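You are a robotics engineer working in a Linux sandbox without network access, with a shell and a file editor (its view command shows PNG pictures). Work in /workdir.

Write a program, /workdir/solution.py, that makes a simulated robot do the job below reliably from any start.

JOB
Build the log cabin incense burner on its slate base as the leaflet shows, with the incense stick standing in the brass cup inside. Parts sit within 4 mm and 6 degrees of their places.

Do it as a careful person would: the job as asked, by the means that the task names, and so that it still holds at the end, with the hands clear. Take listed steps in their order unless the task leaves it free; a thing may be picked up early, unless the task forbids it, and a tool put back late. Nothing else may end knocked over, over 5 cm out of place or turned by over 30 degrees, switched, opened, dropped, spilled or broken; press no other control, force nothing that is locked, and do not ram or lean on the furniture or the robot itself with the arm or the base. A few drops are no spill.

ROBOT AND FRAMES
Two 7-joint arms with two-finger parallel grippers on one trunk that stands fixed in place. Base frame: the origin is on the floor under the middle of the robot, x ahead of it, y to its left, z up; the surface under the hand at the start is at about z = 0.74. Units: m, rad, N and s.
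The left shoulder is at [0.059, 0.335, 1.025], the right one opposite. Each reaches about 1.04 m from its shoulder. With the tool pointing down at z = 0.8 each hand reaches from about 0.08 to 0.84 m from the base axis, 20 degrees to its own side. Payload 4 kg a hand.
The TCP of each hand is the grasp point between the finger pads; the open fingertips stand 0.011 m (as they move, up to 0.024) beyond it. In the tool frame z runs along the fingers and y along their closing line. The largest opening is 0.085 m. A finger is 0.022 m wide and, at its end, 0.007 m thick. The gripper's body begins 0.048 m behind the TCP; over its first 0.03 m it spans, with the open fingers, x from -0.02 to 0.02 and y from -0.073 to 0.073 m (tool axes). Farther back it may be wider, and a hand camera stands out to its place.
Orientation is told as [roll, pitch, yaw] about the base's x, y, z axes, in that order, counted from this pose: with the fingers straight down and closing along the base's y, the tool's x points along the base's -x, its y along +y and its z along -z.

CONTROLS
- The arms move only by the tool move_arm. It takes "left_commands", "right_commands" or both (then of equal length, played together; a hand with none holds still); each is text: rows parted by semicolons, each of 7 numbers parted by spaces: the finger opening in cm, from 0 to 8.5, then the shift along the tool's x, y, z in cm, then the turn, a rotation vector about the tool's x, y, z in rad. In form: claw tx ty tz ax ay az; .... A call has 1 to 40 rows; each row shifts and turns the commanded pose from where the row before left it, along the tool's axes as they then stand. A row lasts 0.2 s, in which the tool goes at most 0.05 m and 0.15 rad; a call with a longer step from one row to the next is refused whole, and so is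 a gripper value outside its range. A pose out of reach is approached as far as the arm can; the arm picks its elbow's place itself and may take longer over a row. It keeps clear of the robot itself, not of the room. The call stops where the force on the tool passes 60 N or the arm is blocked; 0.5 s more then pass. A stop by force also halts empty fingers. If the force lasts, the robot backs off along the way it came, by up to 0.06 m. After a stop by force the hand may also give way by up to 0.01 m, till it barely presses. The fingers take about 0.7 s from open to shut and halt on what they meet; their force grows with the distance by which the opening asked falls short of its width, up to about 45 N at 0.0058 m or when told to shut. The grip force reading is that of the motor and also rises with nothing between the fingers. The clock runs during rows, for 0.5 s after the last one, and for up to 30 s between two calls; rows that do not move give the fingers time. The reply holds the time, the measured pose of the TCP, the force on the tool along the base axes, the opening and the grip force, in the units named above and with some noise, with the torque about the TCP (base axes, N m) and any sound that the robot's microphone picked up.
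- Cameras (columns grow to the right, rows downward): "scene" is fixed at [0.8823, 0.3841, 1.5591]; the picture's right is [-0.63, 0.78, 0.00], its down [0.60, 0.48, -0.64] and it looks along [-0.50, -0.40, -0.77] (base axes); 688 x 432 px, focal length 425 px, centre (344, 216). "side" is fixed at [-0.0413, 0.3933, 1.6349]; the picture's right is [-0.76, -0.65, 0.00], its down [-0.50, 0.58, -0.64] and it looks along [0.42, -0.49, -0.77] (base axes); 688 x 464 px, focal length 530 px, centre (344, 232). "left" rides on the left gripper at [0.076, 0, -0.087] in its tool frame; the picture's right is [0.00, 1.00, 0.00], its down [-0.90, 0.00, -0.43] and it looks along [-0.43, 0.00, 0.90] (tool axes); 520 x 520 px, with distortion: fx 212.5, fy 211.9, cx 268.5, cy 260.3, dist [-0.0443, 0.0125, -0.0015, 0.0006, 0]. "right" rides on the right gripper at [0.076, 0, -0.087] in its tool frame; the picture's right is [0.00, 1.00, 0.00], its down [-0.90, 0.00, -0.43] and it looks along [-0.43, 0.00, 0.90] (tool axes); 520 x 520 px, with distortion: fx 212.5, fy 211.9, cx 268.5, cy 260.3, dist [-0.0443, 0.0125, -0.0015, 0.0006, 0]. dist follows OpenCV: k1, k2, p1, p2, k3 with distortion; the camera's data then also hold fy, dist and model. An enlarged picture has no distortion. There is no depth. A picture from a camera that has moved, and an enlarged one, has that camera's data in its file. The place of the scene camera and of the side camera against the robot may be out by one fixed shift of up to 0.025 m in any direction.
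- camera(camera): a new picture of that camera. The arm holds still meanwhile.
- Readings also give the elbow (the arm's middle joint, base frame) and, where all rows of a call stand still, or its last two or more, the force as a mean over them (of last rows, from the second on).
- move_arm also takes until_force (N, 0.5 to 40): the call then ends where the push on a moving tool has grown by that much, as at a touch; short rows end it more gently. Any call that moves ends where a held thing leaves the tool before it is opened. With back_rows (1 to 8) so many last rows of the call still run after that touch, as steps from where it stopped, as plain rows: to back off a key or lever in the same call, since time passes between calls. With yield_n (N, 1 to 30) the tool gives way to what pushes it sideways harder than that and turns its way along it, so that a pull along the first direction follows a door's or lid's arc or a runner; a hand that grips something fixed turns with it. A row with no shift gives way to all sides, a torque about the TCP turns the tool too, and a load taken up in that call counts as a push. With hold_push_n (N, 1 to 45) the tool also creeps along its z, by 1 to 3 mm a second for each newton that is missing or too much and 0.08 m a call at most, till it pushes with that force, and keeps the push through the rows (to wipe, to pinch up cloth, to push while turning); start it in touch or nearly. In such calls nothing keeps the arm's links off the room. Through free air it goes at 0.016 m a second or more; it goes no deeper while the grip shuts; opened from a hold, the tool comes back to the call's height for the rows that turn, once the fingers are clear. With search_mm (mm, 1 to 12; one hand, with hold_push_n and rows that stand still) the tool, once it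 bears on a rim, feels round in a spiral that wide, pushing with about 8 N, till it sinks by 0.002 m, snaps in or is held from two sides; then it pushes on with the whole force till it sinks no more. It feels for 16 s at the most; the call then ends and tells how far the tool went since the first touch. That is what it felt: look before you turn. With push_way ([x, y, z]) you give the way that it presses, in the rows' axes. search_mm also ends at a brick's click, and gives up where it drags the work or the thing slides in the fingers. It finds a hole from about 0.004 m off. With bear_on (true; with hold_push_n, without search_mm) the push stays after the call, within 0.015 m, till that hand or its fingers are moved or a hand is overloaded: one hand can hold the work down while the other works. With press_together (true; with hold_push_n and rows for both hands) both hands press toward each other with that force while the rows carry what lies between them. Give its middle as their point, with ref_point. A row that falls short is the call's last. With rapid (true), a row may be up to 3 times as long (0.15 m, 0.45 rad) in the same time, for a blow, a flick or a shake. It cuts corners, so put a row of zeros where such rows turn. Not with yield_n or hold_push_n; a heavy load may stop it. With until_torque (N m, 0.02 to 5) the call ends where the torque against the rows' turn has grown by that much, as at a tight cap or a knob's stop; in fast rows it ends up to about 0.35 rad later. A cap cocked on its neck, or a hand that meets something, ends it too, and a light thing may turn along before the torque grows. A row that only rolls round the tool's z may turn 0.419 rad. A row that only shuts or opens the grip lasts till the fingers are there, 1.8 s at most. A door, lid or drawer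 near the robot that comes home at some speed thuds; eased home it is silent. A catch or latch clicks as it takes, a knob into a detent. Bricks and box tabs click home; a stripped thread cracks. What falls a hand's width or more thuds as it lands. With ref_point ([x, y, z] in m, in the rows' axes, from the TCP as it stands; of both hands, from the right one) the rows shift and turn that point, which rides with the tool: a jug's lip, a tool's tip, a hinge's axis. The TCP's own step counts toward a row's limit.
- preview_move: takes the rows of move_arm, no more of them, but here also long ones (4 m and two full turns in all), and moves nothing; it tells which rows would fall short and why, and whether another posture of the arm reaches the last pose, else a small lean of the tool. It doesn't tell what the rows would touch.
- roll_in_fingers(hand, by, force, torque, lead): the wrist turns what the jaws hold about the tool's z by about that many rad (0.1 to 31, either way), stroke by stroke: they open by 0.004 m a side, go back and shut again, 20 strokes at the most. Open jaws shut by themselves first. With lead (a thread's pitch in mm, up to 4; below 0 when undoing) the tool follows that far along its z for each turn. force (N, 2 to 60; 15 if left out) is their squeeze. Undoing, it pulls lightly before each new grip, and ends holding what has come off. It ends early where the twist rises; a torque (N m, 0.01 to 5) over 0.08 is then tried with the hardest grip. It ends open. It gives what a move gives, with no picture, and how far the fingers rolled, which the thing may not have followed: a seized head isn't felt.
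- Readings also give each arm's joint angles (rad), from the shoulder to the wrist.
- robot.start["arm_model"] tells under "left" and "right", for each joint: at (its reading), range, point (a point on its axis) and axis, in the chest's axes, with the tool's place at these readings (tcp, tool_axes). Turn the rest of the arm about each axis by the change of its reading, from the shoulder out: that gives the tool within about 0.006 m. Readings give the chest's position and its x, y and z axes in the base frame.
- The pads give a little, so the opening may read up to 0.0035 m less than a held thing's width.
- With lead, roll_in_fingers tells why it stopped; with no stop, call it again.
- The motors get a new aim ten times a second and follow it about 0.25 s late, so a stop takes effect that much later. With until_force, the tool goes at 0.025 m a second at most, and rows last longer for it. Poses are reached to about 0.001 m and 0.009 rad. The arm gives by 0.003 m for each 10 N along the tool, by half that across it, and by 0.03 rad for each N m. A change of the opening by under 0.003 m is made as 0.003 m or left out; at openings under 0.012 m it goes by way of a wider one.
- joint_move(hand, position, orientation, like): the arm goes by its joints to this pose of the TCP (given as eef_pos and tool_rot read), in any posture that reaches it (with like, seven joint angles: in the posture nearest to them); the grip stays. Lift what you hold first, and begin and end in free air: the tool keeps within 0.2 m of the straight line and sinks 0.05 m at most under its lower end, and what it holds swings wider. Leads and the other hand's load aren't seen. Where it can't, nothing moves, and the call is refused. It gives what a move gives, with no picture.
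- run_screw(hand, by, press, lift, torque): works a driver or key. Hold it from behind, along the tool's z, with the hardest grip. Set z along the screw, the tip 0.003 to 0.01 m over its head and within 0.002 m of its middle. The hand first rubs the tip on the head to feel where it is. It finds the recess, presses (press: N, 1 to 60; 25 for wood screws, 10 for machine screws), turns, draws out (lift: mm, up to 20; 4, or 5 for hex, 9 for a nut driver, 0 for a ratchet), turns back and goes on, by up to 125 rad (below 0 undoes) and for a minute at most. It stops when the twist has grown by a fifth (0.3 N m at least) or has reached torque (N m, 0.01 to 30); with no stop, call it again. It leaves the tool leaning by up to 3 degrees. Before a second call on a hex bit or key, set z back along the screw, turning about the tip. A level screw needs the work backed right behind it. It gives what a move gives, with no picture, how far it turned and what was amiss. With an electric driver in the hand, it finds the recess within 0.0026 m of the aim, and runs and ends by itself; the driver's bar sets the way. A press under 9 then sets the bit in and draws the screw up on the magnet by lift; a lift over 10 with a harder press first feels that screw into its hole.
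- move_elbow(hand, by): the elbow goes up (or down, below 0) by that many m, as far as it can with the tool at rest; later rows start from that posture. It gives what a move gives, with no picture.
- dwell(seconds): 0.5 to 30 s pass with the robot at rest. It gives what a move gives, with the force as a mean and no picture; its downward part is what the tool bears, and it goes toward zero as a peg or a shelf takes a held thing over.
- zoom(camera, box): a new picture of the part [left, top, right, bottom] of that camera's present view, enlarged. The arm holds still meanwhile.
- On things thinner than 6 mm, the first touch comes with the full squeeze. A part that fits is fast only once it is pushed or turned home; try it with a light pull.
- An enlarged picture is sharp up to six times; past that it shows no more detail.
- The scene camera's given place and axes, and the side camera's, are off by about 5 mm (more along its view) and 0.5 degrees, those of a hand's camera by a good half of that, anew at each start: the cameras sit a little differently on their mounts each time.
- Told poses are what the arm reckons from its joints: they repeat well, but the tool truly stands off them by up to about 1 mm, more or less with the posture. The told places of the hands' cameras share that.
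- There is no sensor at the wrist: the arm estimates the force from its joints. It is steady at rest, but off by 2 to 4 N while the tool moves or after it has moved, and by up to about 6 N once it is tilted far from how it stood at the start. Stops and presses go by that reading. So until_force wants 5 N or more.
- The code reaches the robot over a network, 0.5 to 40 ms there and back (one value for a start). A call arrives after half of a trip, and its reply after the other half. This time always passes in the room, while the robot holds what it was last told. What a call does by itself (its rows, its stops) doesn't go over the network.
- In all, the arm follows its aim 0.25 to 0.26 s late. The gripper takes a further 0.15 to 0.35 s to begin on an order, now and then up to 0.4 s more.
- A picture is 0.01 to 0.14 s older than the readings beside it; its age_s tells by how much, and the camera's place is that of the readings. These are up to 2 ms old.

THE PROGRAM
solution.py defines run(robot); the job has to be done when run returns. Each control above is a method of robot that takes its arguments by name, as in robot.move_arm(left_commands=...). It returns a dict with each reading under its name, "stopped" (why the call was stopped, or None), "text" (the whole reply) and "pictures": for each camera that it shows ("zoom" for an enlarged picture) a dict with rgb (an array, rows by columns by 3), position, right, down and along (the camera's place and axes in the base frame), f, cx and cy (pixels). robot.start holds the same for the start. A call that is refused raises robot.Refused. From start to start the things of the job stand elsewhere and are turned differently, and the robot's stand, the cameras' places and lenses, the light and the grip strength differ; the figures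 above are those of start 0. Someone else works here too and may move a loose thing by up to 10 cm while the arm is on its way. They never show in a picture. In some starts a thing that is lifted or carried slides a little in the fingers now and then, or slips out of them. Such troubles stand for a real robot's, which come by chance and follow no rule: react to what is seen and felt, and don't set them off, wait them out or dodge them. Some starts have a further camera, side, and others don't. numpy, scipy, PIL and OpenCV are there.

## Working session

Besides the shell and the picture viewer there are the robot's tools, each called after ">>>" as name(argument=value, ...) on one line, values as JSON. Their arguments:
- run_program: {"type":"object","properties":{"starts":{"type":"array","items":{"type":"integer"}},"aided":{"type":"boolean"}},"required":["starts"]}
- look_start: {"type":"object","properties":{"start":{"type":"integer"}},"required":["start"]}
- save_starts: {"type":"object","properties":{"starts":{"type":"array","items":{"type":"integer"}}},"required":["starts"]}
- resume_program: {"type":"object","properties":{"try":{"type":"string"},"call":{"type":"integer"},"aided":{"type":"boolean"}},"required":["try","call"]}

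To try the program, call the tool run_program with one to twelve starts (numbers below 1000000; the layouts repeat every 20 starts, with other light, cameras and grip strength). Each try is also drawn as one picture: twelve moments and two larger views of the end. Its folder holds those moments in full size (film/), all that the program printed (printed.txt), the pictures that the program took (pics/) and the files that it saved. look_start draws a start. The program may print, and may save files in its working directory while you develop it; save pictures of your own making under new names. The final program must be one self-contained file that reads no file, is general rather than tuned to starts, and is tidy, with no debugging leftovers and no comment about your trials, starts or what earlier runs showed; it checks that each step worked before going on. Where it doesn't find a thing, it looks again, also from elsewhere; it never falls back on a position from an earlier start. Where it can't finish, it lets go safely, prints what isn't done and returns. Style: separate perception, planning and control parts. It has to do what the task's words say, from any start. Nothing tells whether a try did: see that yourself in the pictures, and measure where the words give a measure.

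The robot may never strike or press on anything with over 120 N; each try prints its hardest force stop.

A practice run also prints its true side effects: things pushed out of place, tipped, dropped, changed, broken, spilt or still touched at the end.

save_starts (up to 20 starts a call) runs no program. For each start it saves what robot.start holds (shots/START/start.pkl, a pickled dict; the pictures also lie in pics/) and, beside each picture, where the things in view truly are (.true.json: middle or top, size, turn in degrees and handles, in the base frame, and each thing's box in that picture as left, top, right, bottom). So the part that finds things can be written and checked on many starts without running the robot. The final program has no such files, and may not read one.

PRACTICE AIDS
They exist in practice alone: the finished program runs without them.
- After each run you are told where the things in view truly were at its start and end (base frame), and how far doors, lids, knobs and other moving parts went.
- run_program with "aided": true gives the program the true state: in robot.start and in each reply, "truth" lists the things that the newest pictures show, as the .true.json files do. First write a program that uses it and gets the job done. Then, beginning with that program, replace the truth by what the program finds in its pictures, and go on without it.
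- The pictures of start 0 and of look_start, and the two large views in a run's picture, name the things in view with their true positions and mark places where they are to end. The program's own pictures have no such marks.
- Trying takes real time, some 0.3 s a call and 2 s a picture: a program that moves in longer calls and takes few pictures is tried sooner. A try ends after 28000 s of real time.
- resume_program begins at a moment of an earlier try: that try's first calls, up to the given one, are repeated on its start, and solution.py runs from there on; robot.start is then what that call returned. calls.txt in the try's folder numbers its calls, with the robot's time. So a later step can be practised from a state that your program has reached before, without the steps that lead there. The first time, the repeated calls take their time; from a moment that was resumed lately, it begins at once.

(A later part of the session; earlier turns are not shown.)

>>> run_program(starts=[21,24,27,29,32,35], aided=true)

```text
start 21: the program ran to its end; ended at 927 s after 593 calls; force stops 0; side effects: none; picture: runs/014_start21/film.png
truly, at the start (base frame, m): slate base middle [0.594, 0.006, 0.754], turned -170.0 degrees; incense stick middle [0.675, -0.229, 0.755], turned -107.0 degrees; short notched log middle [0.511, -0.192, 0.753], turned -5.0 degrees; long notched log middle [0.426, 0.318, 0.753], turned -101.0 degrees; short notched log middle [0.39, -0.229, 0.753], turned 94.0 degrees; long notched log middle [0.492, 0.28, 0.753], turned -90.0 degrees; short notched log middle [0.53, -0.297, 0.753], turned 44.0 degrees; long notched log middle [0.55, 0.388, 0.753], turned -82.0 degrees; short notched log middle [0.497, -0.505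, 0.753], turned 170.0 degrees; long notched log middle [0.63, 0.272, 0.753], turned -91.0 degrees; cabin gable middle [0.698, 0.235, 0.772], turned -97.0 degrees; cabin gable middle [0.82, 0.309, 0.772], turned -35.0 degrees; cabin doorway middle [0.56, 0.173, 0.768], turned -67.0 degrees; cabin roof middle [0.732, -0.381, 0.786], turned -107.0 degrees; stone chimney middle [0.418, -0.013, 0.757], turned -110.0 degrees; log cabin leaflet middle [0.86, -0.016, 0.873], turned -88.0 degrees
truly, at the end (base frame, m): slate base middle [0.594, 0.006, 0.754], turned -170.0 degrees; incense stick middle [0.596, -0.007, 0.774], turned -89.0 degrees; short notched log middle [0.527, -0.019, 0.795], turned -80.0 degrees; long notched log middle [0.587, 0.042, 0.808], turned 10.0 degrees; short notched log middle [0.665, 0.005, 0.795], turned 100.0 degrees; long notched log middle [0.588, 0.042, 0.782], turned -170.0 degrees; short notched log middle [0.528, -0.019, 0.769], turned 100.0 degrees; long notched log middle [0.605, -0.056, 0.782], turned -170.0 degrees; short notched log middle [0.666, 0.005, 0.769], turned -80.0 degrees; long notched log middle [0.605, -0.056, 0.808], turned -170.0 degrees; cabin gable middle [0.527, -0.019, 0.84], turned -80.0 degrees; cabin gable middle [0.665, 0.005, 0.84], turned -80.0 degrees; cabin doorway middle [0.582, 0.072, 0.784], turned -170.0 degrees; cabin roof middle [0.597, -0.006, 0.861], turned -170.0 degrees; stone chimney middle [0.596, -0.006, 0.91], turned -80.0 degrees
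the short log slipped out of the fingers; looking again
the short log slipped out of the fingers; looking again
the long log slipped out of the fingers; looking again
the doorway slipped out of the fingers; looking again
the doorway slipped out of the fingers; looking again
the gable slipped out of the fingers; looking again
the roof slipped out of the fingers; looking again
the chimney slipped out of the fingers; looking again
the right hand did not get to where it was sent; looking again
the left hand did not get to where it was sent; looking again
the cabin is built
END t=927 real=1426 cpu=141 calls=593

start 24: the program ran to its end; ended at 1087 s after 634 calls; force stops 0; side effects: none; picture: runs/014_start24/film.png
truly, at the start (base frame, m): slate base middle [0.538, 0.041, 0.754], turned -76.0 degrees; incense stick middle [0.305, -0.09, 0.755], turned -21.0 degrees; short notched log middle [0.415, -0.154, 0.753], turned 0.0 degrees; long notched log middle [0.289, 0.355, 0.753], turned -87.0 degrees; short notched log middle [0.387, -0.222, 0.753], turned -6.0 degrees; long notched log middle [0.429, 0.341, 0.753], turned -80.0 degrees; short notched log middle [0.403, -0.307, 0.753], turned -170.0 degrees; long notched log middle [0.353, 0.383, 0.753], turned 87.0 degrees; short notched log middle [0.452, -0.433, 0.753], turned -91.0 degrees; long notched log middle [0.714, 0.2, 0.753], turned 89.0 degrees; cabin gable middle [0.598, 0.268, 0.772], turned 79.0 degrees; cabin gable middle [0.605, 0.471, 0.772], turned -152.0 degrees; cabin doorway middle [0.375, -0.084, 0.768], turned 139.0 degrees; cabin roof middle [0.599, -0.264, 0.786], turned -90.0 degrees; stone chimney middle [0.361, -0.018, 0.757], turned 99.0 degrees;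 log cabin leaflet middle [0.857, 0.054, 0.873], turned -90.0 degrees
truly, at the end (base frame, m): slate base middle [0.538, 0.041, 0.754], turned -76.0 degrees; incense stick middle [0.551, 0.044, 0.774], turned 41.0 degrees; short notched log middle [0.534, 0.111, 0.795], turned -166.0 degrees; long notched log middle [0.6, 0.055, 0.808], turned -76.0 degrees; short notched log middle [0.568, -0.025, 0.795], turned -166.0 degrees; long notched log middle [0.6, 0.055, 0.782], turned -76.0 degrees; short notched log middle [0.568, -0.024, 0.769], turned -166.0 degrees; long notched log middle [0.503, 0.031, 0.782], turned 104.0 degrees; short notched log middle [0.535, 0.111, 0.769], turned 14.0 degrees; long notched log middle [0.503, 0.031, 0.808], turned -76.0 degrees; cabin gable middle [0.567, -0.025, 0.84], turned -166.0 degrees; cabin gable middle [0.534, 0.111, 0.84], turned -167.0 degrees; cabin doorway middle [0.474, 0.024, 0.784], turned -76.0 degrees; cabin roof middle [0.551, 0.044, 0.861], turned -76.0 degrees; stone chimney middle [0.551, 0.045, 0.91], turned 104.0 degrees
the short log slipped out of the fingers; looking again
the short log slipped out of the fingers; looking again
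the long log slipped out of the fingers; looking again
the long log is not where it was; looking again
the doorway slipped out of the fingers; looking again
the gable slipped out of the fingers; looking again
the roof slipped out of the fingers; looking again
the chimney slipped out of the fingers; looking again
the cabin is built
END t=1087 real=2042 cpu=598 calls=634

start 27: the program ran to its end; ended at 1126 s after 658 calls; force stops 0; side effects: none; picture: runs/014_start27/film.png
truly, at the start (base frame, m): slate base middle [0.557, -0.069, 0.754], turned 5.0 degrees; incense stick middle [0.313, 0.061, 0.755], turned -114.0 degrees; short notched log middle [0.362, -0.216, 0.753], turned -178.0 degrees; long notched log middle [0.322, 0.205, 0.753], turned -100.0 degrees; short notched log middle [0.432, -0.314, 0.753], turned 9.0 degrees; long notched log middle [0.389, 0.219, 0.753], turned -93.0 degrees; short notched log middle [0.44, -0.399, 0.753], turned 159.0 degrees; long notched log middle [0.458, 0.251, 0.753], turned -93.0 degrees; short notched log middle [0.399, -0.526, 0.753], turned -125.0 degrees; long notched log middle [0.513, 0.226, 0.753], turned -91.0 degrees; cabin gable middle [0.656, 0.353, 0.772], turned 15.0 degrees; cabin gable middle [0.613, 0.221, 0.772], turned -125.0 degrees; cabin doorway middle [0.377, 0.021, 0.768], turned 70.0 degrees; cabin roof middle [0.649, -0.329, 0.786], turned -82.0 degrees; stone chimney middle [0.363, -0.14, 0.757], turned -147.0 degrees
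truly, at the end (base frame, m): slate base middle [0.557, -0.069, 0.754], turned 5.0 degrees; incense stick middle [0.557, -0.056, 0.774], turned 151.0 degrees; short notched log middle [0.486, -0.061, 0.769], turned -85.0 degrees; long notched log middle [0.561, -0.105, 0.782], turned -175.0 degrees; short notched log middle [0.626, -0.049, 0.769], turned 95.0 degrees; long notched log middle [0.552, -0.006, 0.782], turned -175.0 degrees; short notched log middle [0.487, -0.061, 0.795], turned -85.0 degrees; long notched log middle [0.553, -0.006, 0.808], turned 5.0 degrees; short notched log middle [0.627, -0.05, 0.795], turned -85.0 degrees; long notched log middle [0.561, -0.105, 0.808], turned -175.0 degrees; cabin gable middle [0.627, -0.049, 0.84], turned -85.0 degrees; cabin gable middle [0.487, -0.061, 0.84], turned 95.0 degrees; cabin doorway middle [0.564, -0.135, 0.784], turned 5.0 degrees; cabin roof middle [0.559, -0.055, 0.861], turned 5.0 degrees; stone chimney middle [0.559, -0.055, 0.91], turned -175.0 degrees
the incense stick slipped out of the fingers; looking again
the left hand did not get to where it was sent; looking again
the short log slipped out of the fingers; looking again
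the short log slipped out of the fingers; looking again
the long log slipped out of the fingers; looking again
the gable slipped out of the fingers; looking again
the roof slipped out of the fingers; looking again
the chimney slipped out of the fingers; looking again
the cabin is built
END t=1126 real=1862 cpu=387 calls=658

start 29: the program ran to its end; ended at 1392 s after 797 calls; force stops 0; side effects: none; picture: runs/014_start29/film.png
truly, at the start (base frame, m): slate base middle [0.519, -0.059, 0.754], turned 84.0 degrees; incense stick middle [0.381, -0.243, 0.755], turned 70.0 degrees; short notched log middle [0.494, -0.226, 0.753], turned -11.0 degrees; long notched log middle [0.334, 0.229, 0.753], turned -86.0 degrees; short notched log middle [0.398, -0.296, 0.753], turned 1.0 degrees; long notched log middle [0.39, 0.26, 0.753], turned -90.0 degrees; short notched log middle [0.435, -0.372, 0.753], turned -178.0 degrees; long notched log middle [0.693, 0.015, 0.753], turned 100.0 degrees; short notched log middle [0.455, -0.552, 0.753], turned 130.0 degrees; long notched log middle [0.494, 0.258, 0.753], turned -129.0 degrees; cabin gable middle [0.608, 0.156, 0.772], turned 90.0 degrees; cabin gable middle [0.704, 0.292, 0.772], turned -142.0 degrees; cabin doorway middle [0.308, 0.087, 0.768], turned 90.0 degrees; cabin roof middle [0.724, -0.401, 0.786], turned 21.0 degrees; stone chimney middle [0.318, -0.083, 0.757], turned 167.0 degrees
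truly, at the end (base frame, m): slate base middle [0.519, -0.059, 0.754], turned 84.0 degrees; incense stick middle [0.506, -0.058, 0.774], turned 112.0 degrees; short notched log middle [0.499, -0.128, 0.769], turned -5.0 degrees; long notched log middle [0.556, -0.063, 0.808], turned -95.0 degrees; short notched log middle [0.5, -0.128, 0.795], turned -5.0 degrees; long notched log middle [0.456, -0.053, 0.808], turned -95.0 degrees; short notched log middle [0.513, 0.012, 0.769], turned 174.0 degrees; long notched log middle [0.456, -0.053, 0.782], turned 85.0 degrees; short notched log middle [0.513, 0.012, 0.795], turned -5.0 degrees; long notched log middle [0.556, -0.063, 0.782], turned -95.0 degrees; cabin gable middle [0.513, 0.011, 0.84], turned -6.0 degrees; cabin gable middle [0.499, -0.128, 0.84], turned 175.0 degrees; cabin doorway middle [0.586, -0.066, 0.784], turned 85.0 degrees; cabin roof middle [0.506, -0.057, 0.861], turned 84.0 degrees; stone chimney middle [0.506, -0.057, 0.91], turned 84.0 degrees
the short log slipped out of the fingers; looking again
the short log slipped out of the fingers; looking again
the long log slipped out of the fingers; looking again
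the doorway slipped out of the fingers; looking again
the gable slipped out of the fingers; looking again
the chimney slipped out of the fingers; looking again
the cabin is built
END t=1392 real=2264 cpu=437 calls=797

start 32: the program ran to its end; ended at 784 s after 503 calls; force stops 0; side effects: none; picture: runs/014_start32/film.png
truly, at the start (base frame, m): slate base middle [0.464, -0.085, 0.754], turned -94.0 degrees; incense stick middle [0.282, -0.14, 0.755], turned 93.0 degrees; short notched log middle [0.334, -0.237, 0.753], turned 2.0 degrees; long notched log middle [0.269, 0.218, 0.753], turned -95.0 degrees; short notched log middle [0.329, -0.309, 0.753], turned -167.0 degrees; long notched log middle [0.336, 0.235, 0.753], turned -97.0 degrees; short notched log middle [0.401, -0.51, 0.753], turned 95.0 degrees; long notched log middle [0.392, 0.19, 0.753], turned -90.0 degrees; short notched log middle [0.307, -0.527, 0.753], turned -74.0 degrees; long notched log middle [0.529, 0.2, 0.753], turned -148.0 degrees; cabin gable middle [0.633, -0.036, 0.772], turned 92.0 degrees; cabin gable middle [0.787, 0.228, 0.772], turned 78.0 degrees; cabin doorway middle [0.312, 0.068, 0.768], turned -86.0 degrees; cabin roof middle [0.54, -0.365, 0.786], turned -89.0 degrees; stone chimney middle [0.292, -0.022, 0.757], turned 30.0 degrees; log cabin leaflet middle [0.781, -0.129, 0.873], turned -94.0 degrees
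truly, at the end (base frame, m): slate base middle [0.464, -0.085, 0.754], turned -94.0 degrees; incense stick middle [0.478, -0.087, 0.774], turned 177.0 degrees; short notched log middle [0.473, -0.156, 0.795], turned -4.0 degrees; long notched log middle [0.428, -0.083, 0.808], turned -94.0 degrees; short notched log middle [0.472, -0.156, 0.769], turned 176.0 degrees; long notched log middle [0.528, -0.09, 0.808], turned -94.0 degrees; short notched log middle [0.482, -0.016, 0.769], turned 176.0 degrees; long notched log middle [0.427, -0.083, 0.782], turned -94.0 degrees; short notched log middle [0.482, -0.017, 0.795], turned -4.0 degrees; long notched log middle [0.527, -0.09, 0.782], turned -94.0 degrees; cabin gable middle [0.484, -0.016, 0.84], turned 176.0 degrees; cabin gable middle [0.473, -0.156, 0.84], turned -4.0 degrees; cabin doorway middle [0.397, -0.081, 0.784], turned -94.0 degrees; cabin roof middle [0.478, -0.086, 0.861], turned -94.0 degrees; stone chimney middle [0.479, -0.087, 0.91], turned -4.0 degrees
the short log slipped out of the fingers; looking again
the short log slipped out of the fingers; looking again
the long log slipped out of the fingers; looking again
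the gable slipped out of the fingers; looking again
the roof slipped out of the fingers; looking again
the chimney slipped out of the fingers; looking again
the cabin is built
END t=784 real=1224 cpu=146 calls=503

start 35: the program ran to its end; ended at 631 s after 357 calls; force stops 0; side effects: none; picture: runs/014_start35/film.png
truly, at the start (base frame, m): slate base middle [0.53, -0.046, 0.754], turned 179.0 degrees; incense stick middle [0.31, -0.037, 0.755], turned 82.0 degrees; short notched log middle [0.524, -0.239, 0.753], turned -166.0 degrees; long notched log middle [0.28, 0.23, 0.753], turned -90.0 degrees; short notched log middle [0.337, -0.324, 0.753], turned 1.0 degrees; long notched log middle [0.229, 0.229, 0.753], turned 90.0 degrees; short notched log middle [0.316, -0.368, 0.753], turned 0.0 degrees; long notched log middle [0.402, 0.183, 0.753], turned -94.0 degrees; short notched log middle [0.445, -0.491, 0.753], turned 67.0 degrees; long notched log middle [0.345, 0.256, 0.753], turned 93.0 degrees; cabin gable middle [0.465, 0.214, 0.772], turned 84.0 degrees; cabin gable middle [0.611, 0.267, 0.772], turned 39.0 degrees; cabin doorway middle [0.29, -0.186, 0.768], turned -35.0 degrees; cabin roof middle [0.648, -0.382, 0.786], turned -1.0 degrees; stone chimney middle [0.341, -0.121, 0.757], turned 126.0 degrees; log cabin leaflet middle [0.78, -0.056, 0.873], turned -85.0 degrees
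truly, at the end (base frame, m): slate base middle [0.53, -0.046, 0.754], turned 179.0 degrees; incense stick middle [0.53, -0.059, 0.774], turned -104.0 degrees; short notched log middle [0.46, -0.057, 0.795], turned -91.0 degrees; long notched log middle [0.255, 0.228, 0.753], turned -91.0 degrees; short notched log middle [0.46, -0.057, 0.769], turned 89.0 degrees; long notched log middle [0.224, 0.229, 0.753], turned 89.0 degrees; short notched log middle [0.6, -0.06, 0.769], turned 89.0 degrees; long notched log middle [0.531, -0.008, 0.782], turned 179.0 degrees; short notched log middle [0.599, -0.061, 0.795], turned -91.0 degrees; long notched log middle [0.529, -0.108, 0.782], turned -1.0 degrees; cabin gable middle [0.465, 0.214, 0.772], turned 84.0 degrees; cabin gable middle [0.611, 0.267, 0.772], turned 39.0 degrees; cabin doorway middle [0.29, -0.186, 0.768], turned -35.0 degrees; cabin roof middle [0.648, -0.382, 0.786], turned -1.0 degrees; stone chimney middle [0.341, -0.121, 0.757], turned 126.0 degrees
the incense stick slipped out of the fingers; looking again
the short log slipped out of the fingers; looking again
the short log slipped out of the fingers; looking again
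the long log slipped out of the fingers; looking again
stopped: there is no way to take the long log
not done: long log, long log, doorway, gable, gable, roof, chimney
END t=631 real=1073 cpu=197 calls=357
```

```bash
cd /workdir && for s in 21 24 35; do echo == $s; grep "TROUBLE\|DROP\|INSPECT\|HANDOVER\|handed\|LANDING\|PICK.*\(none\|rNone\|r[1-9]\)\|move.*False" runs/014_start$s/trace.txt | cut -c1-210; done
```

```text
== 21
  98.6 #56 DROP short log row 7 at [504 -384 820]
  99.7 #57 TROUBLE the short log slipped out of the fingers [504 -384 820] 4.0s after grasp []
 118.3 #72 INSPECT 6s True short log 0.97 [506 -462 754] r0; TRUE short [507 -461 753] y-160.0 t180
 156.5 #97 DROP short log row 11 at [586 -228 819]
 157.7 #98 TROUBLE the short log slipped out of the fingers [586 -229 819] 4.9s after grasp []
 178.4 #113 INSPECT 6s True short log 0.95 [573 -260 754] r0; TRUE short [574 -260 753] y-125.0 t180
 222.8 #139 DROP long log row 7 at [562 287 859]
 223.9 #140 TROUBLE the long log slipped out of the fingers [562 287 859] 4.1s after grasp []
 246.2 #155 INSPECT 6s True long log 0.87 [558 310 754] r0; TRUE long [559 310 753] y-97.0 t0
 261.5 #161 INSPECT 6s True long log 0.92 [425 318 754] r0; TRUE long [426 318 753] y-101.0 t0
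 327.3 #209   move left False stopped in row 3 (left hand): the force on the tool changed by as much as was asked; the c left [-0.2 -0.0 -2.8] 0.1deg F [-0.8 -3.2 4.0] gap 25.9 sq 42
 406.3 #271 DROP doorway row 7 at [566 159 907]
 407.6 #272 TROUBLE the doorway slipped out of the fingers [566 159 907] 4.3s after grasp []
 426.3 #287 INSPECT 5s True doorway 0.85 [645 209 761] rNone up[1.00 -0.00 -0.08]; TRUE cabin [645 208 761] y38.0 t94
 437.6 #293 INSPECT 3s True incense stick 0.92 [596 -7 774] rNone up[0.00 0.00 1.00]; TRUE incense [596 -7 774] y-89.0 t0
 437.6 #293 PICK 0s none 12
 437.6 #293 PICK 0s none 964
 437.6 #293 PICK 2s left doorway 0.85 [645 209 761] rNone up[1.00 -0.00 -0.08]; of 322 z [0.34 0.27 -0.90] open 44 cost 1.1
 453.1 #300 HANDOVER from left
 483.0 #313 handed to right [450 177 904] [-0.02 0.80 -0.60]
 485.4 #314 LANDING 0s doorway 1.00 [448 180 768] r0;
 487.2 #315 TROUBLE the doorway slipped out of the fingers [449 176 884] 6.7s after grasp ['heard: thud', 'stopped in row 7 (right hand): the held thing left the tool; the comma']
 512.5 #331 INSPECT 5s True doorway 0.97 [554 156 748] r2 up[0.00 0.88 -0.47]; TRUE cabin [555 156 747] y52.0 t118
 512.5 #331 PICK 0s none 12
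 512.5 #331 PICK 0s none 964
 512.5 #331 PICK 2s left doorway 0.97 [554 156 748] r2 up[0.00 0.88 -0.47]; of 322 z [-0.18 0.14 -0.97] open 58 cost 1.0
 527.2 #338 HANDOVER from left
 547.1 #350 handed to right [461 -217 914] [-0.01 0.81 -0.59]
 552.6 #351 LANDING 0s doorway 1.00 [448 -180 768] r0;
 560.8 #355   move right False stopped in row 1 (right hand): the force on the tool changed by as much as was asked; the  left [1.0 -0.1 -3.1] 0.2deg F [-0.2 -0.1 2.1] gap 8.1 sq 38
 569.0 #363 INSPECT 5s True doorway 0.97 [448 -180 769] r0; TRUE cabin [448 -180 768] y60.0 t0
 616.2 #390 DROP gable row 3 at [698 235 905]
 617.4 #391 TROUBLE the gable slipped out of the fingers [698 234 905] 3.3s after grasp []
 636.6 #406 INSPECT 4s True gable 0.95 [700 237 772] r0; TRUE cabin [700 236 772] y-103.0 t0
 707.5 #455 INSPECT 2s True incense stick 0.92 [596 -7 774] rNone up[0.00 0.01 1.00]; TRUE incense [596 -7 774] y-89.0 t0
 733.2 #466 DROP roof row 10 at [703 -305 1013]
 734.4 #467 TROUBLE the roof slipped out of the fingers [703 -305 1013] 4.7s after grasp []
 753.0 #482 INSPECT 3s True roof 0.97 [684 -326 787] r0; TRUE cabin [685 -326 786] y-102.0 t0
 794.8 #509 DROP chimney row 9 at [463 -12 963]
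 795.9 #510 TROUBLE the chimney slipped out of the fingers [463 -12 963] 4.6s after grasp []
 814.3 #525 INSPECT 3s True chimney 0.98 [447 -15 758] r0; TRUE stone [448 -15 757] y-100.0 t0
 825.7 #530   move right False stopped in row 2 (right hand): the force on the tool changed by as much as was asked; the  left [0.2 -0.4 -35.3] 0.5deg F [-1.6 0.8 3.5] gap 45.9 sq 0
 825.7 #530 TROUBLE the right hand did not get to where it was sent [447 -14 806] 34.4s after grasp ['stopped in row 2 (right hand): the force on the tool changed by as muc']
 845.6 #545 INSPECT 3s True chimney 0.99 [447 -15 758] r0; TRUE stone [448 -15 757] y-100.0 t0
 863.8 #551   move left False stopped in row 2 (left hand): the force on the tool changed by as much as was asked; the c left [0.7 0.5 -34.5] 0.7deg F [-3.7 0.2 3.3] gap 45.9 sq 0
 863.8 #551 TROUBLE the left hand did not get to where it was sent [447 -16 805] 72.5s after grasp ['stopped in row 2 (left hand): the force on the tool changed by as much']
 884.1 #566 INSPECT 3s True chimney 0.97 [448 -15 758] r0; TRUE stone [448 -15 757] y-100.0 t0
== 24
  94.7 #55 DROP short log row 6 at [493 -88 838]
  95.8 #56 TROUBLE the short log slipped out of the fingers [492 -89 837] 3.9s after grasp []
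 119.7 #72 INSPECT 6s True short log 0.94 [471 -148 753] r1 up[-0.00 1.00 0.00]; TRUE short [471 -149 753] y9.0 t90
 133.3 #78 INSPECT 2s True incense stick 0.94 [552 44 774] rNone up[0.00 0.00 1.00]; TRUE incense [551 44 774] y41.0 t0
 169.5 #103 DROP short log row 11 at [537 -58 838]
 170.8 #104 TROUBLE the short log slipped out of the fingers [537 -58 838] 5.0s after grasp []
 190.8 #119 INSPECT 6s True short log 0.61 [517 -121 753] r0; TRUE None
 205.5 #125 INSPECT 6s True short log 0.92 [471 -152 753] r1 up[-0.00 1.00 -0.00]; TRUE None
 248.8 #151 DROP long log row 8 at [635 98 838]
 250.1 #152 TROUBLE the long log slipped out of the fingers [635 99 838] 4.6s after grasp []
 271.0 #167 INSPECT 7s True long log 0.92 [654 120 753] r0; TRUE None
 285.2 #173 INSPECT 2s True incense stick 0.96 [552 44 773] rNone up[-0.00 0.00 1.00]; TRUE None
 327.2 #207 PICK 0s none 168
 341.0 #214 LANDING 1s short log 1.00 [382 210 753] r0;
 359.8 #219   move left False stopped in row 1 (left hand): the force on the tool changed by as much as was asked; the c left [-0.1 0.5 -1.8] 0.4deg F [1.1 0.4 0.7] gap 26.0 sq 25
 368.3 #227 INSPECT 6s True short log 0.92 [383 210 753] r0; TRUE None
 392.1 #244 PICK 0s none 168
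 392.1 #244 PICK 2s none 10320
 392.1 #244 PICK 306s left short log 0.92 [471 -152 753] r1 up[-0.00 1.00 -0.00]; of 3376 z [0.00 0.00 -1.00] open 40 cost 1.8
 429.0 #251 HANDOVER from left
 458.8 #264 handed to right [360 188 899] [-0.07 0.76 -0.65]
 462.0 #265 LANDING 0s short log 1.00 [352 150 753] r0;
 471.9 #269   move right False stopped in row 1 (right hand): the force on the tool changed by as much as was asked; the  left [0.3 -0.3 -3.0] 0.2deg F [0.8 -0.6 1.1] gap 26.0 sq 22
 489.2 #278 INSPECT 6s True short log 0.83 [353 150 753] r0; TRUE None
 526.4 #300 TROUBLE the long log is not where it was [289 355 753] 17.6s after grasp []
 552.9 #316 INSPECT 6s True long log 0.85 [337 426 753] r0; TRUE long [336 426 753] y-89.0 t0
 616.7 #359 DROP doorway row 10 at [392 -66 908]
 617.9 #360 TROUBLE the doorway slipped out of the fingers [392 -66 908] 4.7s after grasp []
 641.5 #376 INSPECT 5s True doorway 0.91 [364 -122 768] r0; TRUE cabin [363 -122 768] y161.0 t0
 685.9 #402 DROP gable row 10 at [588 154 903]
 687.2 #403 TROUBLE the gable slipped out of the fingers [588 154 903] 4.8s after grasp []
 707.0 #418 INSPECT 5s True gable 0.85 [561 191 761] rNone up[0.03 0.96 -0.29]; TRUE cabin [560 191 762] y22.0 t107
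 719.5 #424 INSPECT 7s True doorway 0.92 [474 24 784] rNone up[-0.00 -0.00 1.00]; TRUE cabin [474 24 784] y-76.0 t0
 733.9 #430 INSPECT 3s True incense stick 0.85 [552 43 773] rNone up[-0.00 -0.00 1.00]; TRUE incense [551 44 774] y41.0 t0
 733.9 #430 PICK 0s none 84
 733.9 #430 PICK 0s none 2020
 733.9 #430 PICK 0s none 650
 733.9 #430 PICK 0s left gable 0.85 [561 191 761] rNone up[0.03 0.96 -0.29]; of 2020 z [-0.54 -0.45 -0.71] open 71 cost 6.0
 747.0 #437 LANDING 0s gable 1.00 [505 284 753] r1 up[0.00 -1.00 0.00];
 758.7 #441   move left False stopped in row 1 (left hand): the force on the tool changed by as much as was asked; the c left [-0.5 -0.2 -2.0] 0.2deg F [-0.1 0.6 0.6] gap 63.3 sq 25
 768.5 #449 INSPECT 4s True gable 0.96 [505 286 753] r1 up[0.00 1.00 0.00]; TRUE cabin [503 285 753] y120.0 t90
 793.3 #466 PICK 0s none 84
 793.3 #466 PICK 0s none 2020
 793.3 #466 PICK 99s left gable 0.96 [505 286 753] r1 up[0.00 1.00 0.00]; of 650 z [-0.13 0.22 -0.97] open 77 cost 2.1
 832.1 #473 HANDOVER from left
 860.6 #485 handed to right [351 182 946] [-0.06 0.72 -0.69]
 862.9 #486 LANDING 0s gable 1.00 [352 180 772] r0;
 884.7 #499 INSPECT 4s True gable 0.93 [353 180 771] r0; TRUE cabin [352 179 772] y-90.0 t0
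 930.5 #531 INSPECT 3s True incense stick 0.86 [552 43 773] rNone up[-0.00 -0.00 1.00]; TRUE incense [551 44 774] y41.0 t0
 955.5 #542 DROP roof row 9 at [581 -150 933]
 956.9 #543 TROUBLE the roof slipped out of the fingers [581 -150 933] 4.7s after grasp []
 976.7 #558 INSPECT 4s True roof 0.84 [589 -181 794] rNone up[0.00 0.09 1.00]; TRUE cabin [588 -181 794] y-86.0 t5
 990.3 #564 INSPECT 6s True doorway 0.95 [474 25 784] rNone up[-0.00 -0.00 1.00]; TRUE cabin [474 24 784] y-76.0 t0
 990.3 #564 PICK 0s right roof 0.84 [589 -181 794] rNone up[0.00 0.09 1.00]; of 12 z [-0.09 -0.00 -1.00] open 46 cost 0.2
1029.4 #591 DROP chimney row 3 at [361 -19 894]
1030.5 #592 TROUBLE the chimney slipped out of the fingers [361 -19 893] 3.3s after grasp []
1048.3 #607 INSPECT 4s True chimney 0.99 [345 -16 757] r0; TRUE stone [344 -16 757] y64.0 t0
== 35
  78.8 #38 DROP incense stick row 10 at [527 -61 830]
  79.9 #39 TROUBLE the incense stick slipped out of the fingers [527 -61 830] 4.6s after grasp []
 102.5 #55 INSPECT 2s True incense stick 0.75 [516 -37 763] rNone up[1.00 -0.05 0.00]; TRUE incense [516 -38 763] y128.0 t90
 102.5 #55 PICK 0s none 240
 102.5 #55 PICK 10s none 23040
 102.5 #55 PICK 5s none 7680
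 102.5 #55 PICK 14s right incense stick 0.75 [516 -37 763] rNone up[1.00 -0.05 0.00]; of 23040 z [-0.01 0.01 -1.00] open 38 cost 6.1
 140.0 #62 LANDING 0s incense stick 1.00 [334 47 747] r1 up[0.31 -0.95 0.00];
 148.7 #66   move right False stopped in row 1 (right hand): the force on the tool changed by as much as was asked; the  left [-0.5 0.6 -1.1] 0.3deg F [-1.6 0.8 2.5] gap 30.0 sq 23
 157.4 #74 INSPECT 1s True incense stick 0.99 [335 48 747] r1 up[-0.00 1.00 -0.00]; TRUE incense [336 47 747] y-150.0 t90
 157.4 #74 PICK 0s none 240
 157.4 #74 PICK 2s right incense stick 0.99 [335 48 747] r1 up[-0.00 1.00 -0.00]; of 23040 z [0.38 -0.66 -0.64] open 28 cost 4.9
 168.9 #81 LANDING 0s incense stick 1.00 [356 30 755] r0;
 190.0 #94 INSPECT 1s True incense stick 0.98 [357 31 755] r0; TRUE incense [357 30 755] y-39.0 t0
 220.1 #119 DROP short log row 11 at [521 -275 820]
 221.4 #120 TROUBLE the short log slipped out of the fingers [521 -275 819] 5.1s after grasp []
 242.8 #135 INSPECT 6s True short log 0.91 [518 -324 753] r1 up[0.00 1.00 0.00]; TRUE short [517 -324 753] y65.0 t90
 257.1 #141 INSPECT 2s True incense stick 0.96 [530 -58 774] rNone up[-0.00 0.00 1.00]; TRUE incense [530 -59 774] y-104.0 t0
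 291.0 #166 DROP short log row 4 at [355 -329 841]
 292.2 #167 TROUBLE the short log slipped out of the fingers [355 -329 841] 3.5s after grasp []
 310.4 #182 INSPECT 6s True short log 0.95 [327 -352 752] r0; TRUE short [326 -352 753] y4.0 t0
 346.8 #207 DROP long log row 3 at [301 203 837]
 348.1 #208 TROUBLE the long log slipped out of the fingers [301 203 837] 3.4s after grasp []
 373.7 #224 INSPECT 6s True long log 0.77 [254 228 754] r1 up[-0.00 1.00 0.00]; TRUE long [255 228 753] y-91.0 t90
 389.3 #230 INSPECT 6s False long log 0.51 [223 229 755] rNone up[0.00 0.80 0.60]; TRUE long [224 229 753] y89.0 t0
 402.4 #236 INSPECT 7s True long log 0.54 [223 229 755] rNone up[0.00 0.80 0.59]; TRUE long [224 229 753] y89.0 t0
 458.3 #271 PICK 0s none 168
 467.4 #278 LANDING 1s short log 1.00 [356 30 753] r0;
 484.9 #290 INSPECT 6s True short log 0.79 [357 30 753] r0; TRUE short [357 29 753] y-90.0 t0
 508.2 #307 PICK 0s none 168
 508.2 #307 PICK 1s none 10320
 508.2 #307 PICK 50s right short log 0.91 [518 -324 753] r1 up[0.00 1.00 0.00]; of 3376 z [-0.00 -0.00 -1.00] open 40 cost 2.1
 545.5 #314 HANDOVER from right
 573.0 #326 handed to left [458 106 951] [-0.12 -0.66 -0.74]
 576.6 #327 LANDING 0s short log 1.00 [356 30 753] r0;
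 585.7 #331   move left False stopped in row 1 (left hand): the force on the tool changed by as much as was asked; the c left [0.0 0.3 -2.9] 0.2deg F [0.0 1.9 0.9] gap 26.1 sq 25
 593.7 #339 INSPECT 7s True short log 0.76 [356 30 753] r0; TRUE None
 618.8 #356 PICK 0s none 168
 618.8 #356 PICK 1s none 12816
 618.8 #356 PICK 0s none 4176
 618.8 #356 PICK 1s none 12816
```

```bash
cd /workdir && for s in 27 29 32; do echo == $s; grep "TROUBLE\|DROP\|INSPECT\|HANDOVER\|handed\|LANDING\|PICK.*\(none\|rNone\|r[1-9]\)\|move.*False" runs/014_start$s/trace.txt | grep -v "slipped out" | cut -c1-200; done
```

```text
== 27
  75.7 #38 DROP incense stick row 10 at [451 -6 867]
  93.6 #54 INSPECT 1s True incense stick 0.97 [402 -1 748] r1 up[-0.00 1.00 0.00]; TRUE incense [403 -1 747] y124.0 t90
  93.6 #54 PICK 0s none 240
  93.6 #54 PICK 3s none 23040
  93.6 #54 PICK 53s none 7680
  93.6 #54 PICK 4s left incense stick 0.97 [402 -1 748] r1 up[-0.00 1.00 0.00]; of 23040 z [0.06 -0.09 -0.99] open 38 cost 5.2
 128.8 #59   move left False stopped in row 2 (left hand): the force on the tool changed by as much as was asked; the c left [-0.1 0.3 -12.5] 0.5deg F [-0.2 -0.8 -0.7] gap 37.6 sq 0
 128.8 #59 TROUBLE the left hand did not get to where it was sent [401 1 779] 56.6s after grasp ['stopped in row 2 (left hand): the force on the tool changed by as much']
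 146.4 #74 INSPECT 6s True long log 0.85 [321 205 754] r0; TRUE long [322 205 753] y-100.0 t0
 162.4 #80 INSPECT 5s True doorway 0.98 [334 39 755] r1 up[-0.00 -1.00 0.00]; TRUE cabin [335 39 755] y71.0 t90
 174.2 #86 INSPECT 1s True incense stick 0.98 [402 -1 748] r1 up[-0.00 1.00 -0.00]; TRUE incense [403 -1 747] y124.0 t90
 174.2 #86 PICK 0s none 240
 174.2 #86 PICK 2s left incense stick 0.98 [402 -1 748] r1 up[-0.00 1.00 -0.00]; of 23040 z [-0.53 -0.36 -0.77] open 22 cost 6.0
 186.8 #93 LANDING 0s incense stick 1.00 [378 -60 755] r0;
 216.9 #107 INSPECT 1s True incense stick 0.80 [380 -59 756] r0; TRUE incense [380 -59 755] y-145.0 t180
 247.3 #132 DROP short log row 4 at [414 -440 820]
 269.5 #148 INSPECT 6s True short log 0.97 [413 -486 755] r2 up[-0.00 0.71 0.71]; TRUE short [413 -486 754] y-129.0 t45
 313.7 #174 DROP short log row 3 at [376 -196 821]
 340.1 #191 INSPECT 6s True short log 0.93 [367 -207 754] r0; TRUE short [367 -208 753] y-172.0 t0
 382.9 #217 DROP long log row 10 at [527 139 838]
 403.8 #233 INSPECT 6s True long log 0.89 [524 156 754] r0; TRUE long [525 156 753] y-62.0 t0
 418.6 #239 INSPECT 6s True long log 0.85 [320 204 754] r0; TRUE long [322 205 753] y-100.0 t0
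 433.6 #245 INSPECT 6s True long log 0.84 [452 252 754] r0; TRUE long [454 252 753] y-94.0 t0
 448.3 #251 INSPECT 7s True long log 0.75 [387 218 754] r0; TRUE long [389 219 753] y-93.0 t0
 470.0 #258 INSPECT 7s True short log 0.87 [485 -62 771] rNone up[-0.00 0.00 1.00]; TRUE short [486 -61 769] y-85.0 t0
 484.4 #264 INSPECT 2s True incense stick 0.77 [555 -56 775] rNone up[-0.00 -0.00 1.00]; TRUE incense [557 -56 774] y151.0 t180
 550.9 #315 PICK 0s none 168
 550.9 #315 PICK 2s none 10320
 550.9 #315 PICK 120s right short log 0.97 [413 -486 755] r2 up[-0.00 0.71 0.71]; of 3376 z [-0.16 -0.20 -0.97] open 42 cost 2.0
 589.2 #322 HANDOVER from right
 610.8 #334 handed to left [486 201 903] [-0.32 -0.34 -0.88]
 616.2 #335 LANDING 0s short log 1.00 [348 210 753] r0;
 624.6 #339   move left False stopped in row 1 (left hand): the force on the tool changed by as much as was asked; the c left [0.0 1.1 -3.4] 0.3deg F [1.1 -1.7 0.6] gap 26.1 sq 26
 632.5 #347 INSPECT 6s True short log 0.81 [347 209 754] r0; TRUE short [348 209 753] y-90.0 t0
 712.9 #400 PICK 0s none 12
 712.9 #400 PICK 0s right doorway 0.98 [334 39 755] r1 up[-0.00 -1.00 0.00]; of 964 z [0.61 -0.21 -0.77] open 58 cost 4.7
 730.2 #408 LANDING 0s doorway 1.00 [438 120 768] r0;
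 755.1 #421 INSPECT 5s True doorway 0.92 [438 120 768] r0; TRUE cabin [439 120 768] y60.0 t0
 791.7 #446 DROP gable row 11 at [603 225 904]
 811.1 #462 INSPECT 5s True gable 0.91 [630 362 772] r0; TRUE cabin [631 362 772] y-40.0 t0
 890.8 #513 INSPECT 7s True doorway 0.91 [562 -136 785] rNone up[-0.01 -0.01 1.00]; TRUE cabin [564 -135 784] y5.0 t0
 906.3 #519 INSPECT 3s True incense stick 0.90 [555 -56 774] rNone up[-0.01 -0.01 1.00]; TRUE incense [557 -56 774] y151.0 t180
 924.0 #529 DROP roof row 11 at [623 -255 984]
 946.7 #545 INSPECT 4s True roof 0.89 [628 -279 795] rNone up[0.00 0.09 1.00]; TRUE cabin [629 -279 794] y-65.0 t5
 958.5 #551 INSPECT 3s True incense stick 0.81 [556 -55 774] rNone up[-0.01 -0.00 1.00]; TRUE incense [557 -56 774] y151.0 t180
 958.5 #551 PICK 0s right roof 0.89 [628 -279 795] rNone up[0.00 0.09 1.00]; of 12 z [0.08 0.04 -1.00] open 46 cost 0.1
 995.2 #578 DROP chimney row 4 at [362 -140 917]
1034.1 #610 INSPECT 4s True chimney 0.92 [397 -80 757] r1 up[-0.00 1.00 0.00]; TRUE stone [397 -80 756] y70.0 t90
1034.1 #610 PICK 0s none 48
1034.1 #610 PICK 5s right chimney 0.92 [397 -80 757] r1 up[-0.00 1.00 0.00]; of 4608 z [0.60 -0.22 -0.77] open 46 cost 2.5
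1053.2 #617 LANDING 0s chimney 1.00 [408 90 757] r0;
1070.8 #622   move right False stopped in row 1 (right hand): the force on the tool changed by as much as was asked; the  left [-0.3 0.2 -2.1] 0.2deg F [-2.5 0.9 -0.4] gap 32.0 sq 25
1085.6 #631 INSPECT 4s True chimney 0.98 [408 89 758] r0; TRUE None
== 29
 100.8 #56 DROP short log row 5 at [466 -445 820]
 119.7 #72 INSPECT 6s True short log 0.97 [460 -492 753] r0; TRUE short [459 -492 753] y132.0 t0
 153.6 #97 DROP short log row 3 at [465 -451 838]
 172.8 #113 INSPECT 6s True short log 0.98 [444 -505 753] r1 up[0.00 1.00 -0.00]; TRUE short [444 -505 753] y135.0 t90
 211.6 #138 DROP long log row 6 at [379 128 839]
 238.3 #155 INSPECT 6s True long log 0.82 [358 172 754] r0; TRUE long [358 171 753] y-90.0 t0
 308.9 #207 PICK 0s none 168
 308.9 #207 PICK 1s none 10320
 308.9 #207 PICK 149s right short log 0.98 [444 -505 753] r1 up[0.00 1.00 -0.00]; of 3376 z [0.00 -0.00 -1.00] open 40 cost 1.6
 347.4 #214 HANDOVER from right
 370.4 #226 handed to left [359 115 950] [-0.08 -0.77 -0.63]
 374.8 #227 LANDING 1s short log 1.00 [472 210 753] r0;
 384.5 #231   move left False stopped in row 1 (left hand): the force on the tool changed by as much as was asked; the c left [0.1 -0.2 -3.6] 0.4deg F [0.2 0.5 1.3] gap 26.1 sq 24
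 396.3 #239 INSPECT 6s True short log 0.85 [472 210 754] r0; TRUE short [471 210 753] y-90.0 t180
 422.5 #256 PICK 0s none 168
 441.7 #264 LANDING 0s long log 1.00 [502 210 753] r0;
 462.6 #277 INSPECT 6s True long log 0.92 [502 211 754] r0; TRUE long [502 210 753] y-120.0 t0
 521.5 #319 DROP doorway row 11 at [445 11 908]
 541.3 #335 INSPECT 5s True doorway 0.66 [316 44 762] r4 up[1.00 0.00 -0.00]; TRUE cabin [316 43 761] y153.0 t94
 554.2 #341 INSPECT 2s True incense stick 0.92 [506 -57 774] rNone up[0.00 0.01 1.00]; TRUE incense [506 -58 774] y112.0 t0
 554.2 #341 PICK 0s none 12
 554.2 #341 PICK 0s right doorway 0.66 [316 44 762] r4 up[1.00 0.00 -0.00]; of 964 z [0.57 -0.29 -0.77] open 22 cost 3.1
 578.0 #349 LANDING 0s doorway 1.00 [352 28 762] r4 up[1.00 0.00 0.00];
 586.1 #353   move right False stopped in row 1 (right hand): the force on the tool changed by as much as was asked; the  left [-0.1 -0.8 -1.8] 0.2deg F [0.1 1.4 3.8] gap 8.1 sq 12
 594.2 #361 INSPECT 4s True doorway 0.64 [352 33 761] r4 up[1.00 -0.00 -0.00]; TRUE cabin [351 32 761] y90.0 t94
 594.2 #361 PICK 0s none 12
 594.2 #361 PICK 0s right doorway 0.64 [352 33 761] r4 up[1.00 -0.00 -0.00]; of 964 z [0.00 -0.64 -0.77] open 22 cost 2.5
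 607.8 #368 LANDING 0s doorway 1.00 [350 90 762] r4 up[1.00 0.00 0.00];
 631.9 #381 INSPECT 5s True doorway 0.65 [352 91 762] r4 up[1.00 -0.00 -0.00]; TRUE cabin [351 90 761] y0.0 t94
 631.9 #381 PICK 0s none 12
 631.9 #381 PICK 1s left doorway 0.65 [352 91 762] r4 up[1.00 -0.00 -0.00]; of 964 z [-0.64 0.01 -0.76] open 22 cost 3.0
 649.9 #388 LANDING 0s doorway 1.00 [382 92 762] r4 up[1.00 0.00 0.00];
 668.3 #400 INSPECT 5s True doorway 0.68 [382 87 762] r4 up[1.00 -0.00 -0.00]; TRUE cabin [382 87 761] y-90.0 t94
 668.3 #400 PICK 0s none 12
 668.3 #400 PICK 0s left doorway 0.68 [382 87 762] r4 up[1.00 -0.00 -0.00]; of 964 z [-0.00 0.64 -0.77] open 22 cost 2.4
 685.7 #407 LANDING 0s doorway 1.00 [350 90 762] r4 up[1.00 0.00 0.00];
 696.0 #411   move left False stopped in row 1 (left hand): the force on the tool changed by as much as was asked; the c left [-0.8 -0.4 -2.4] 0.3deg F [0.3 0.9 1.8] gap 8.1 sq 14
 704.0 #419 INSPECT 5s True doorway 0.64 [354 90 762] r4 up[1.00 -0.00 -0.00]; TRUE cabin [353 90 761] y0.0 t94
 704.0 #419 PICK 0s none 12
 704.0 #419 PICK 1s left doorway 0.64 [354 90 762] r4 up[1.00 -0.00 -0.00]; of 964 z [-0.64 0.00 -0.77] open 22 cost 3.3
 722.7 #426 LANDING 0s doorway 1.00 [382 92 762] r4 up[1.00 0.00 0.00];
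 732.9 #430   move left False stopped in row 1 (left hand): the force on the tool changed by as much as was asked; the c left [-0.6 -0.3 -2.1] 0.3deg F [1.4 -1.0 2.3] gap 8.1 sq 14
 741.8 #438 INSPECT 5s True doorway 0.67 [382 88 761] r4 up[1.00 -0.00 -0.00]; TRUE cabin [382 88 761] y-90.0 t94
 741.8 #438 PICK 0s none 12
 741.8 #438 PICK 0s left doorway 0.67 [382 88 761] r4 up[1.00 -0.00 -0.00]; of 964 z [-0.00 0.64 -0.77] open 22 cost 2.4
 759.7 #445 LANDING 0s doorway 1.00 [350 90 762] r4 up[1.00 0.00 0.00];
 778.2 #457 INSPECT 5s True doorway 0.65 [353 90 762] r4 up[1.00 -0.00 -0.00]; TRUE cabin [352 89 761] y0.0 t94
 778.2 #457 PICK 0s none 12
 778.2 #457 PICK 1s left doorway 0.65 [353 90 762] r4 up[1.00 -0.00 -0.00]; of 964 z [-0.64 0.01 -0.76] open 22 cost 3.2
 796.6 #464 LANDING 0s doorway 1.00 [382 92 762] r4 up[1.00 0.00 0.00];
 815.1 #476 INSPECT 5s True doorway 0.68 [382 88 761] r4 up[1.00 -0.00 -0.00]; TRUE cabin [382 88 761] y-90.0 t94
 815.1 #476 PICK 0s none 12
 815.1 #476 PICK 0s left doorway 0.68 [382 88 761] r4 up[1.00 -0.00 -0.00]; of 964 z [-0.00 0.64 -0.77] open 22 cost 2.4
 829.5 #483 LANDING 0s doorway 1.00 [350 90 762] r4 up[1.00 0.00 0.00];
 848.1 #495 INSPECT 5s True doorway 0.64 [355 89 762] r4 up[1.00 -0.00 -0.00]; TRUE cabin [353 88 761] y0.0 t94
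 848.1 #495 PICK 0s none 12
 848.1 #495 PICK 1s left doorway 0.64 [355 89 762] r4 up[1.00 -0.00 -0.00]; of 964 z [-0.64 0.00 -0.77] open 22 cost 3.4
 867.4 #502 LANDING 0s doorway 1.00 [382 92 762] r4 up[1.00 0.00 0.00];
 885.8 #514 INSPECT 5s True doorway 0.66 [382 87 762] r4 up[1.00 -0.00 -0.00]; TRUE cabin [382 88 761] y-90.0 t94
 885.8 #514 PICK 0s none 12
 885.8 #514 PICK 0s left doorway 0.66 [382 87 762] r4 up[1.00 -0.00 -0.00]; of 964 z [0.00 0.64 -0.77] open 22 cost 2.5
 904.6 #521 LANDING 0s doorway 1.00 [350 90 762] r4 up[1.00 0.00 0.00];
 916.0 #525   move left False stopped in row 1 (left hand): the force on the tool changed by as much as was asked; the c left [0.3 0.8 -2.1] 0.2deg F [2.2 -0.9 0.5] gap 8.1 sq 13
 924.9 #533 INSPECT 5s True doorway 0.65 [354 89 762] r4 up[1.00 -0.00 -0.00]; TRUE cabin [352 89 761] y0.0 t94
 924.9 #533 PICK 0s none 12
 924.9 #533 PICK 1s left doorway 0.65 [354 89 762] r4 up[1.00 -0.00 -0.00]; of 964 z [-0.64 0.00 -0.76] open 22 cost 3.2
 939.3 #540 LANDING 0s doorway 1.00 [382 92 762] r4 up[1.00 0.00 0.00];
 958.6 #552 INSPECT 6s True doorway 0.66 [382 89 761] r4 up[1.00 -0.00 -0.00]; TRUE cabin [382 89 761] y-90.0 t94
 958.6 #552 PICK 0s none 12
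 958.6 #552 PICK 1s left doorway 0.66 [382 89 761] r4 up[1.00 -0.00 -0.00]; of 964 z [-0.00 0.64 -0.77] open 22 cost 2.5
 977.4 #559 LANDING 0s doorway 1.00 [350 90 762] r4 up[1.00 0.00 0.00];
 995.9 #571 INSPECT 5s True doorway 0.63 [354 90 762] r4 up[1.00 -0.00 -0.00]; TRUE cabin [353 89 761] y0.0 t94
 995.9 #571 PICK 0s none 12
 995.9 #571 PICK 1s left doorway 0.63 [354 90 762] r4 up[1.00 -0.00 -0.00]; of 964 z [-0.64 -0.00 -0.77] open 22 cost 3.3
1010.3 #578 LANDING 0s doorway 1.00 [352 60 768] r0;
1030.3 #590 INSPECT 5s True doorway 0.91 [353 60 768] r0; TRUE cabin [352 59 768] y-120.0 t0
1073.0 #616 DROP gable row 7 at [591 130 903]
1093.1 #632 INSPECT 5s True gable 0.81 [477 113 760] rNone up[-0.14 0.97 -0.20]; TRUE cabin [477 112 760] y121.0 t101
1104.8 #638 INSPECT 3s True incense stick 0.93 [506 -57 774] rNone up[0.00 0.01 1.00]; TRUE incense [506 -58 774] y112.0 t0
1104.8 #638 PICK 0s none 84
1104.8 #638 PICK 1s none 2020
1104.8 #638 PICK 62s left gable 0.81 [477 113 760] rNone up[-0.14 0.97 -0.20]; of 650 z [0.04 -0.43 -0.90] open 77 cost 2.0
1147.1 #645 HANDOVER from left
1174.0 #657 handed to right [351 180 896] [-0.05 0.73 -0.69]
1176.4 #658 LANDING 0s gable 1.00 [352 180 772] r0;
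1197.7 #671 INSPECT 4s True gable 0.95 [352 180 772] r0; TRUE cabin [352 179 772] y90.0 t0
1276.0 #721 INSPECT 7s True doorway 0.81 [586 -65 784] rNone up[0.00 0.01 1.00]; TRUE cabin [586 -66 784] y85.0 t0
1290.5 #727 INSPECT 2s True incense stick 0.90 [506 -57 774] rNone up[0.00 0.01 1.00]; TRUE incense [506 -58 774] y112.0 t0
1330.8 #754 DROP chimney row 11 at [398 -73 964]
1349.8 #770 INSPECT 4s True chimney 0.99 [373 -69 757] r0; TRUE stone [373 -69 757] y161.0 t0
== 32
  96.5 #55 DROP short log row 5 at [384 -163 837]
 120.8 #72 INSPECT 7s True short log 0.91 [357 -262 752] r0; TRUE short [356 -263 753] y-4.0 t180
 135.3 #78 INSPECT 2s True incense stick 0.95 [479 -85 774] rNone up[-0.00 -0.00 1.00]; TRUE incense [478 -87 774] y177.0 t0
 172.1 #103 DROP short log row 8 at [372 -383 837]
 191.5 #119 INSPECT 6s True short log 0.98 [300 -463 752] r1 up[0.00 1.00 -0.00]; TRUE short [299 -463 753] y-52.0 t90
 228.3 #144 DROP long log row 4 at [401 132 839]
 256.6 #161 INSPECT 6s True long log 0.81 [394 166 754] r0; TRUE long [394 166 753] y-79.0 t0
 271.6 #167 INSPECT 7s True long log 0.88 [269 219 755] r0; TRUE long [269 218 753] y-95.0 t0
 334.8 #218 PICK 0s none 168
 334.8 #218 PICK 1s none 10320
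 334.8 #218 PICK 19s right short log 0.98 [300 -463 752] r1 up[0.00 1.00 -0.00]; of 3376 z [-0.16 0.20 -0.97] open 40 cost 2.0
 370.9 #226 HANDOVER from right
 394.9 #238 handed to left [439 217 896] [-0.10 -0.75 -0.66]
 399.7 #239 LANDING 0s short log 1.00 [480 120 753] r0;
 406.2 #243   move left False stopped in row 1 (left hand): the force on the tool changed by as much as was asked; the c left [0.1 0.4 -3.2] 0.3deg F [-0.1 -0.9 -1.3] gap 25.9 sq 17
 413.9 #251 INSPECT 7s True short log 0.93 [480 121 755] r0; TRUE short [480 120 753] y0.0 t0
 517.9 #328 DROP gable row 7 at [607 -31 904]
 539.5 #344 INSPECT 4s True gable 0.95 [615 -29 771] r0; TRUE cabin [614 -30 772] y103.0 t0
 552.2 #350 INSPECT 2s True incense stick 0.86 [479 -85 772] rNone up[-0.01 -0.00 1.00]; TRUE incense [478 -87 774] y177.0 t0
 560.7 #356 INSPECT 7s True doorway 0.95 [398 -80 783] rNone up[-0.01 -0.00 1.00]; TRUE cabin [397 -81 784] y-94.0 t0
 641.7 #407 INSPECT 3s True incense stick 0.87 [479 -85 773] rNone up[-0.00 -0.00 1.00]; TRUE incense [478 -87 774] y177.0 t0
 661.7 #417 DROP roof row 6 at [532 -325 959]
 682.5 #433 INSPECT 3s True roof 0.97 [539 -369 785] r0; TRUE cabin [537 -369 786] y-92.0 t0
 726.1 #460 DROP chimney row 7 at [305 -26 963]
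 746.9 #476 INSPECT 3s True chimney 0.99 [292 -23 756] r0; TRUE stone [291 -24 757] y31.0 t0
```

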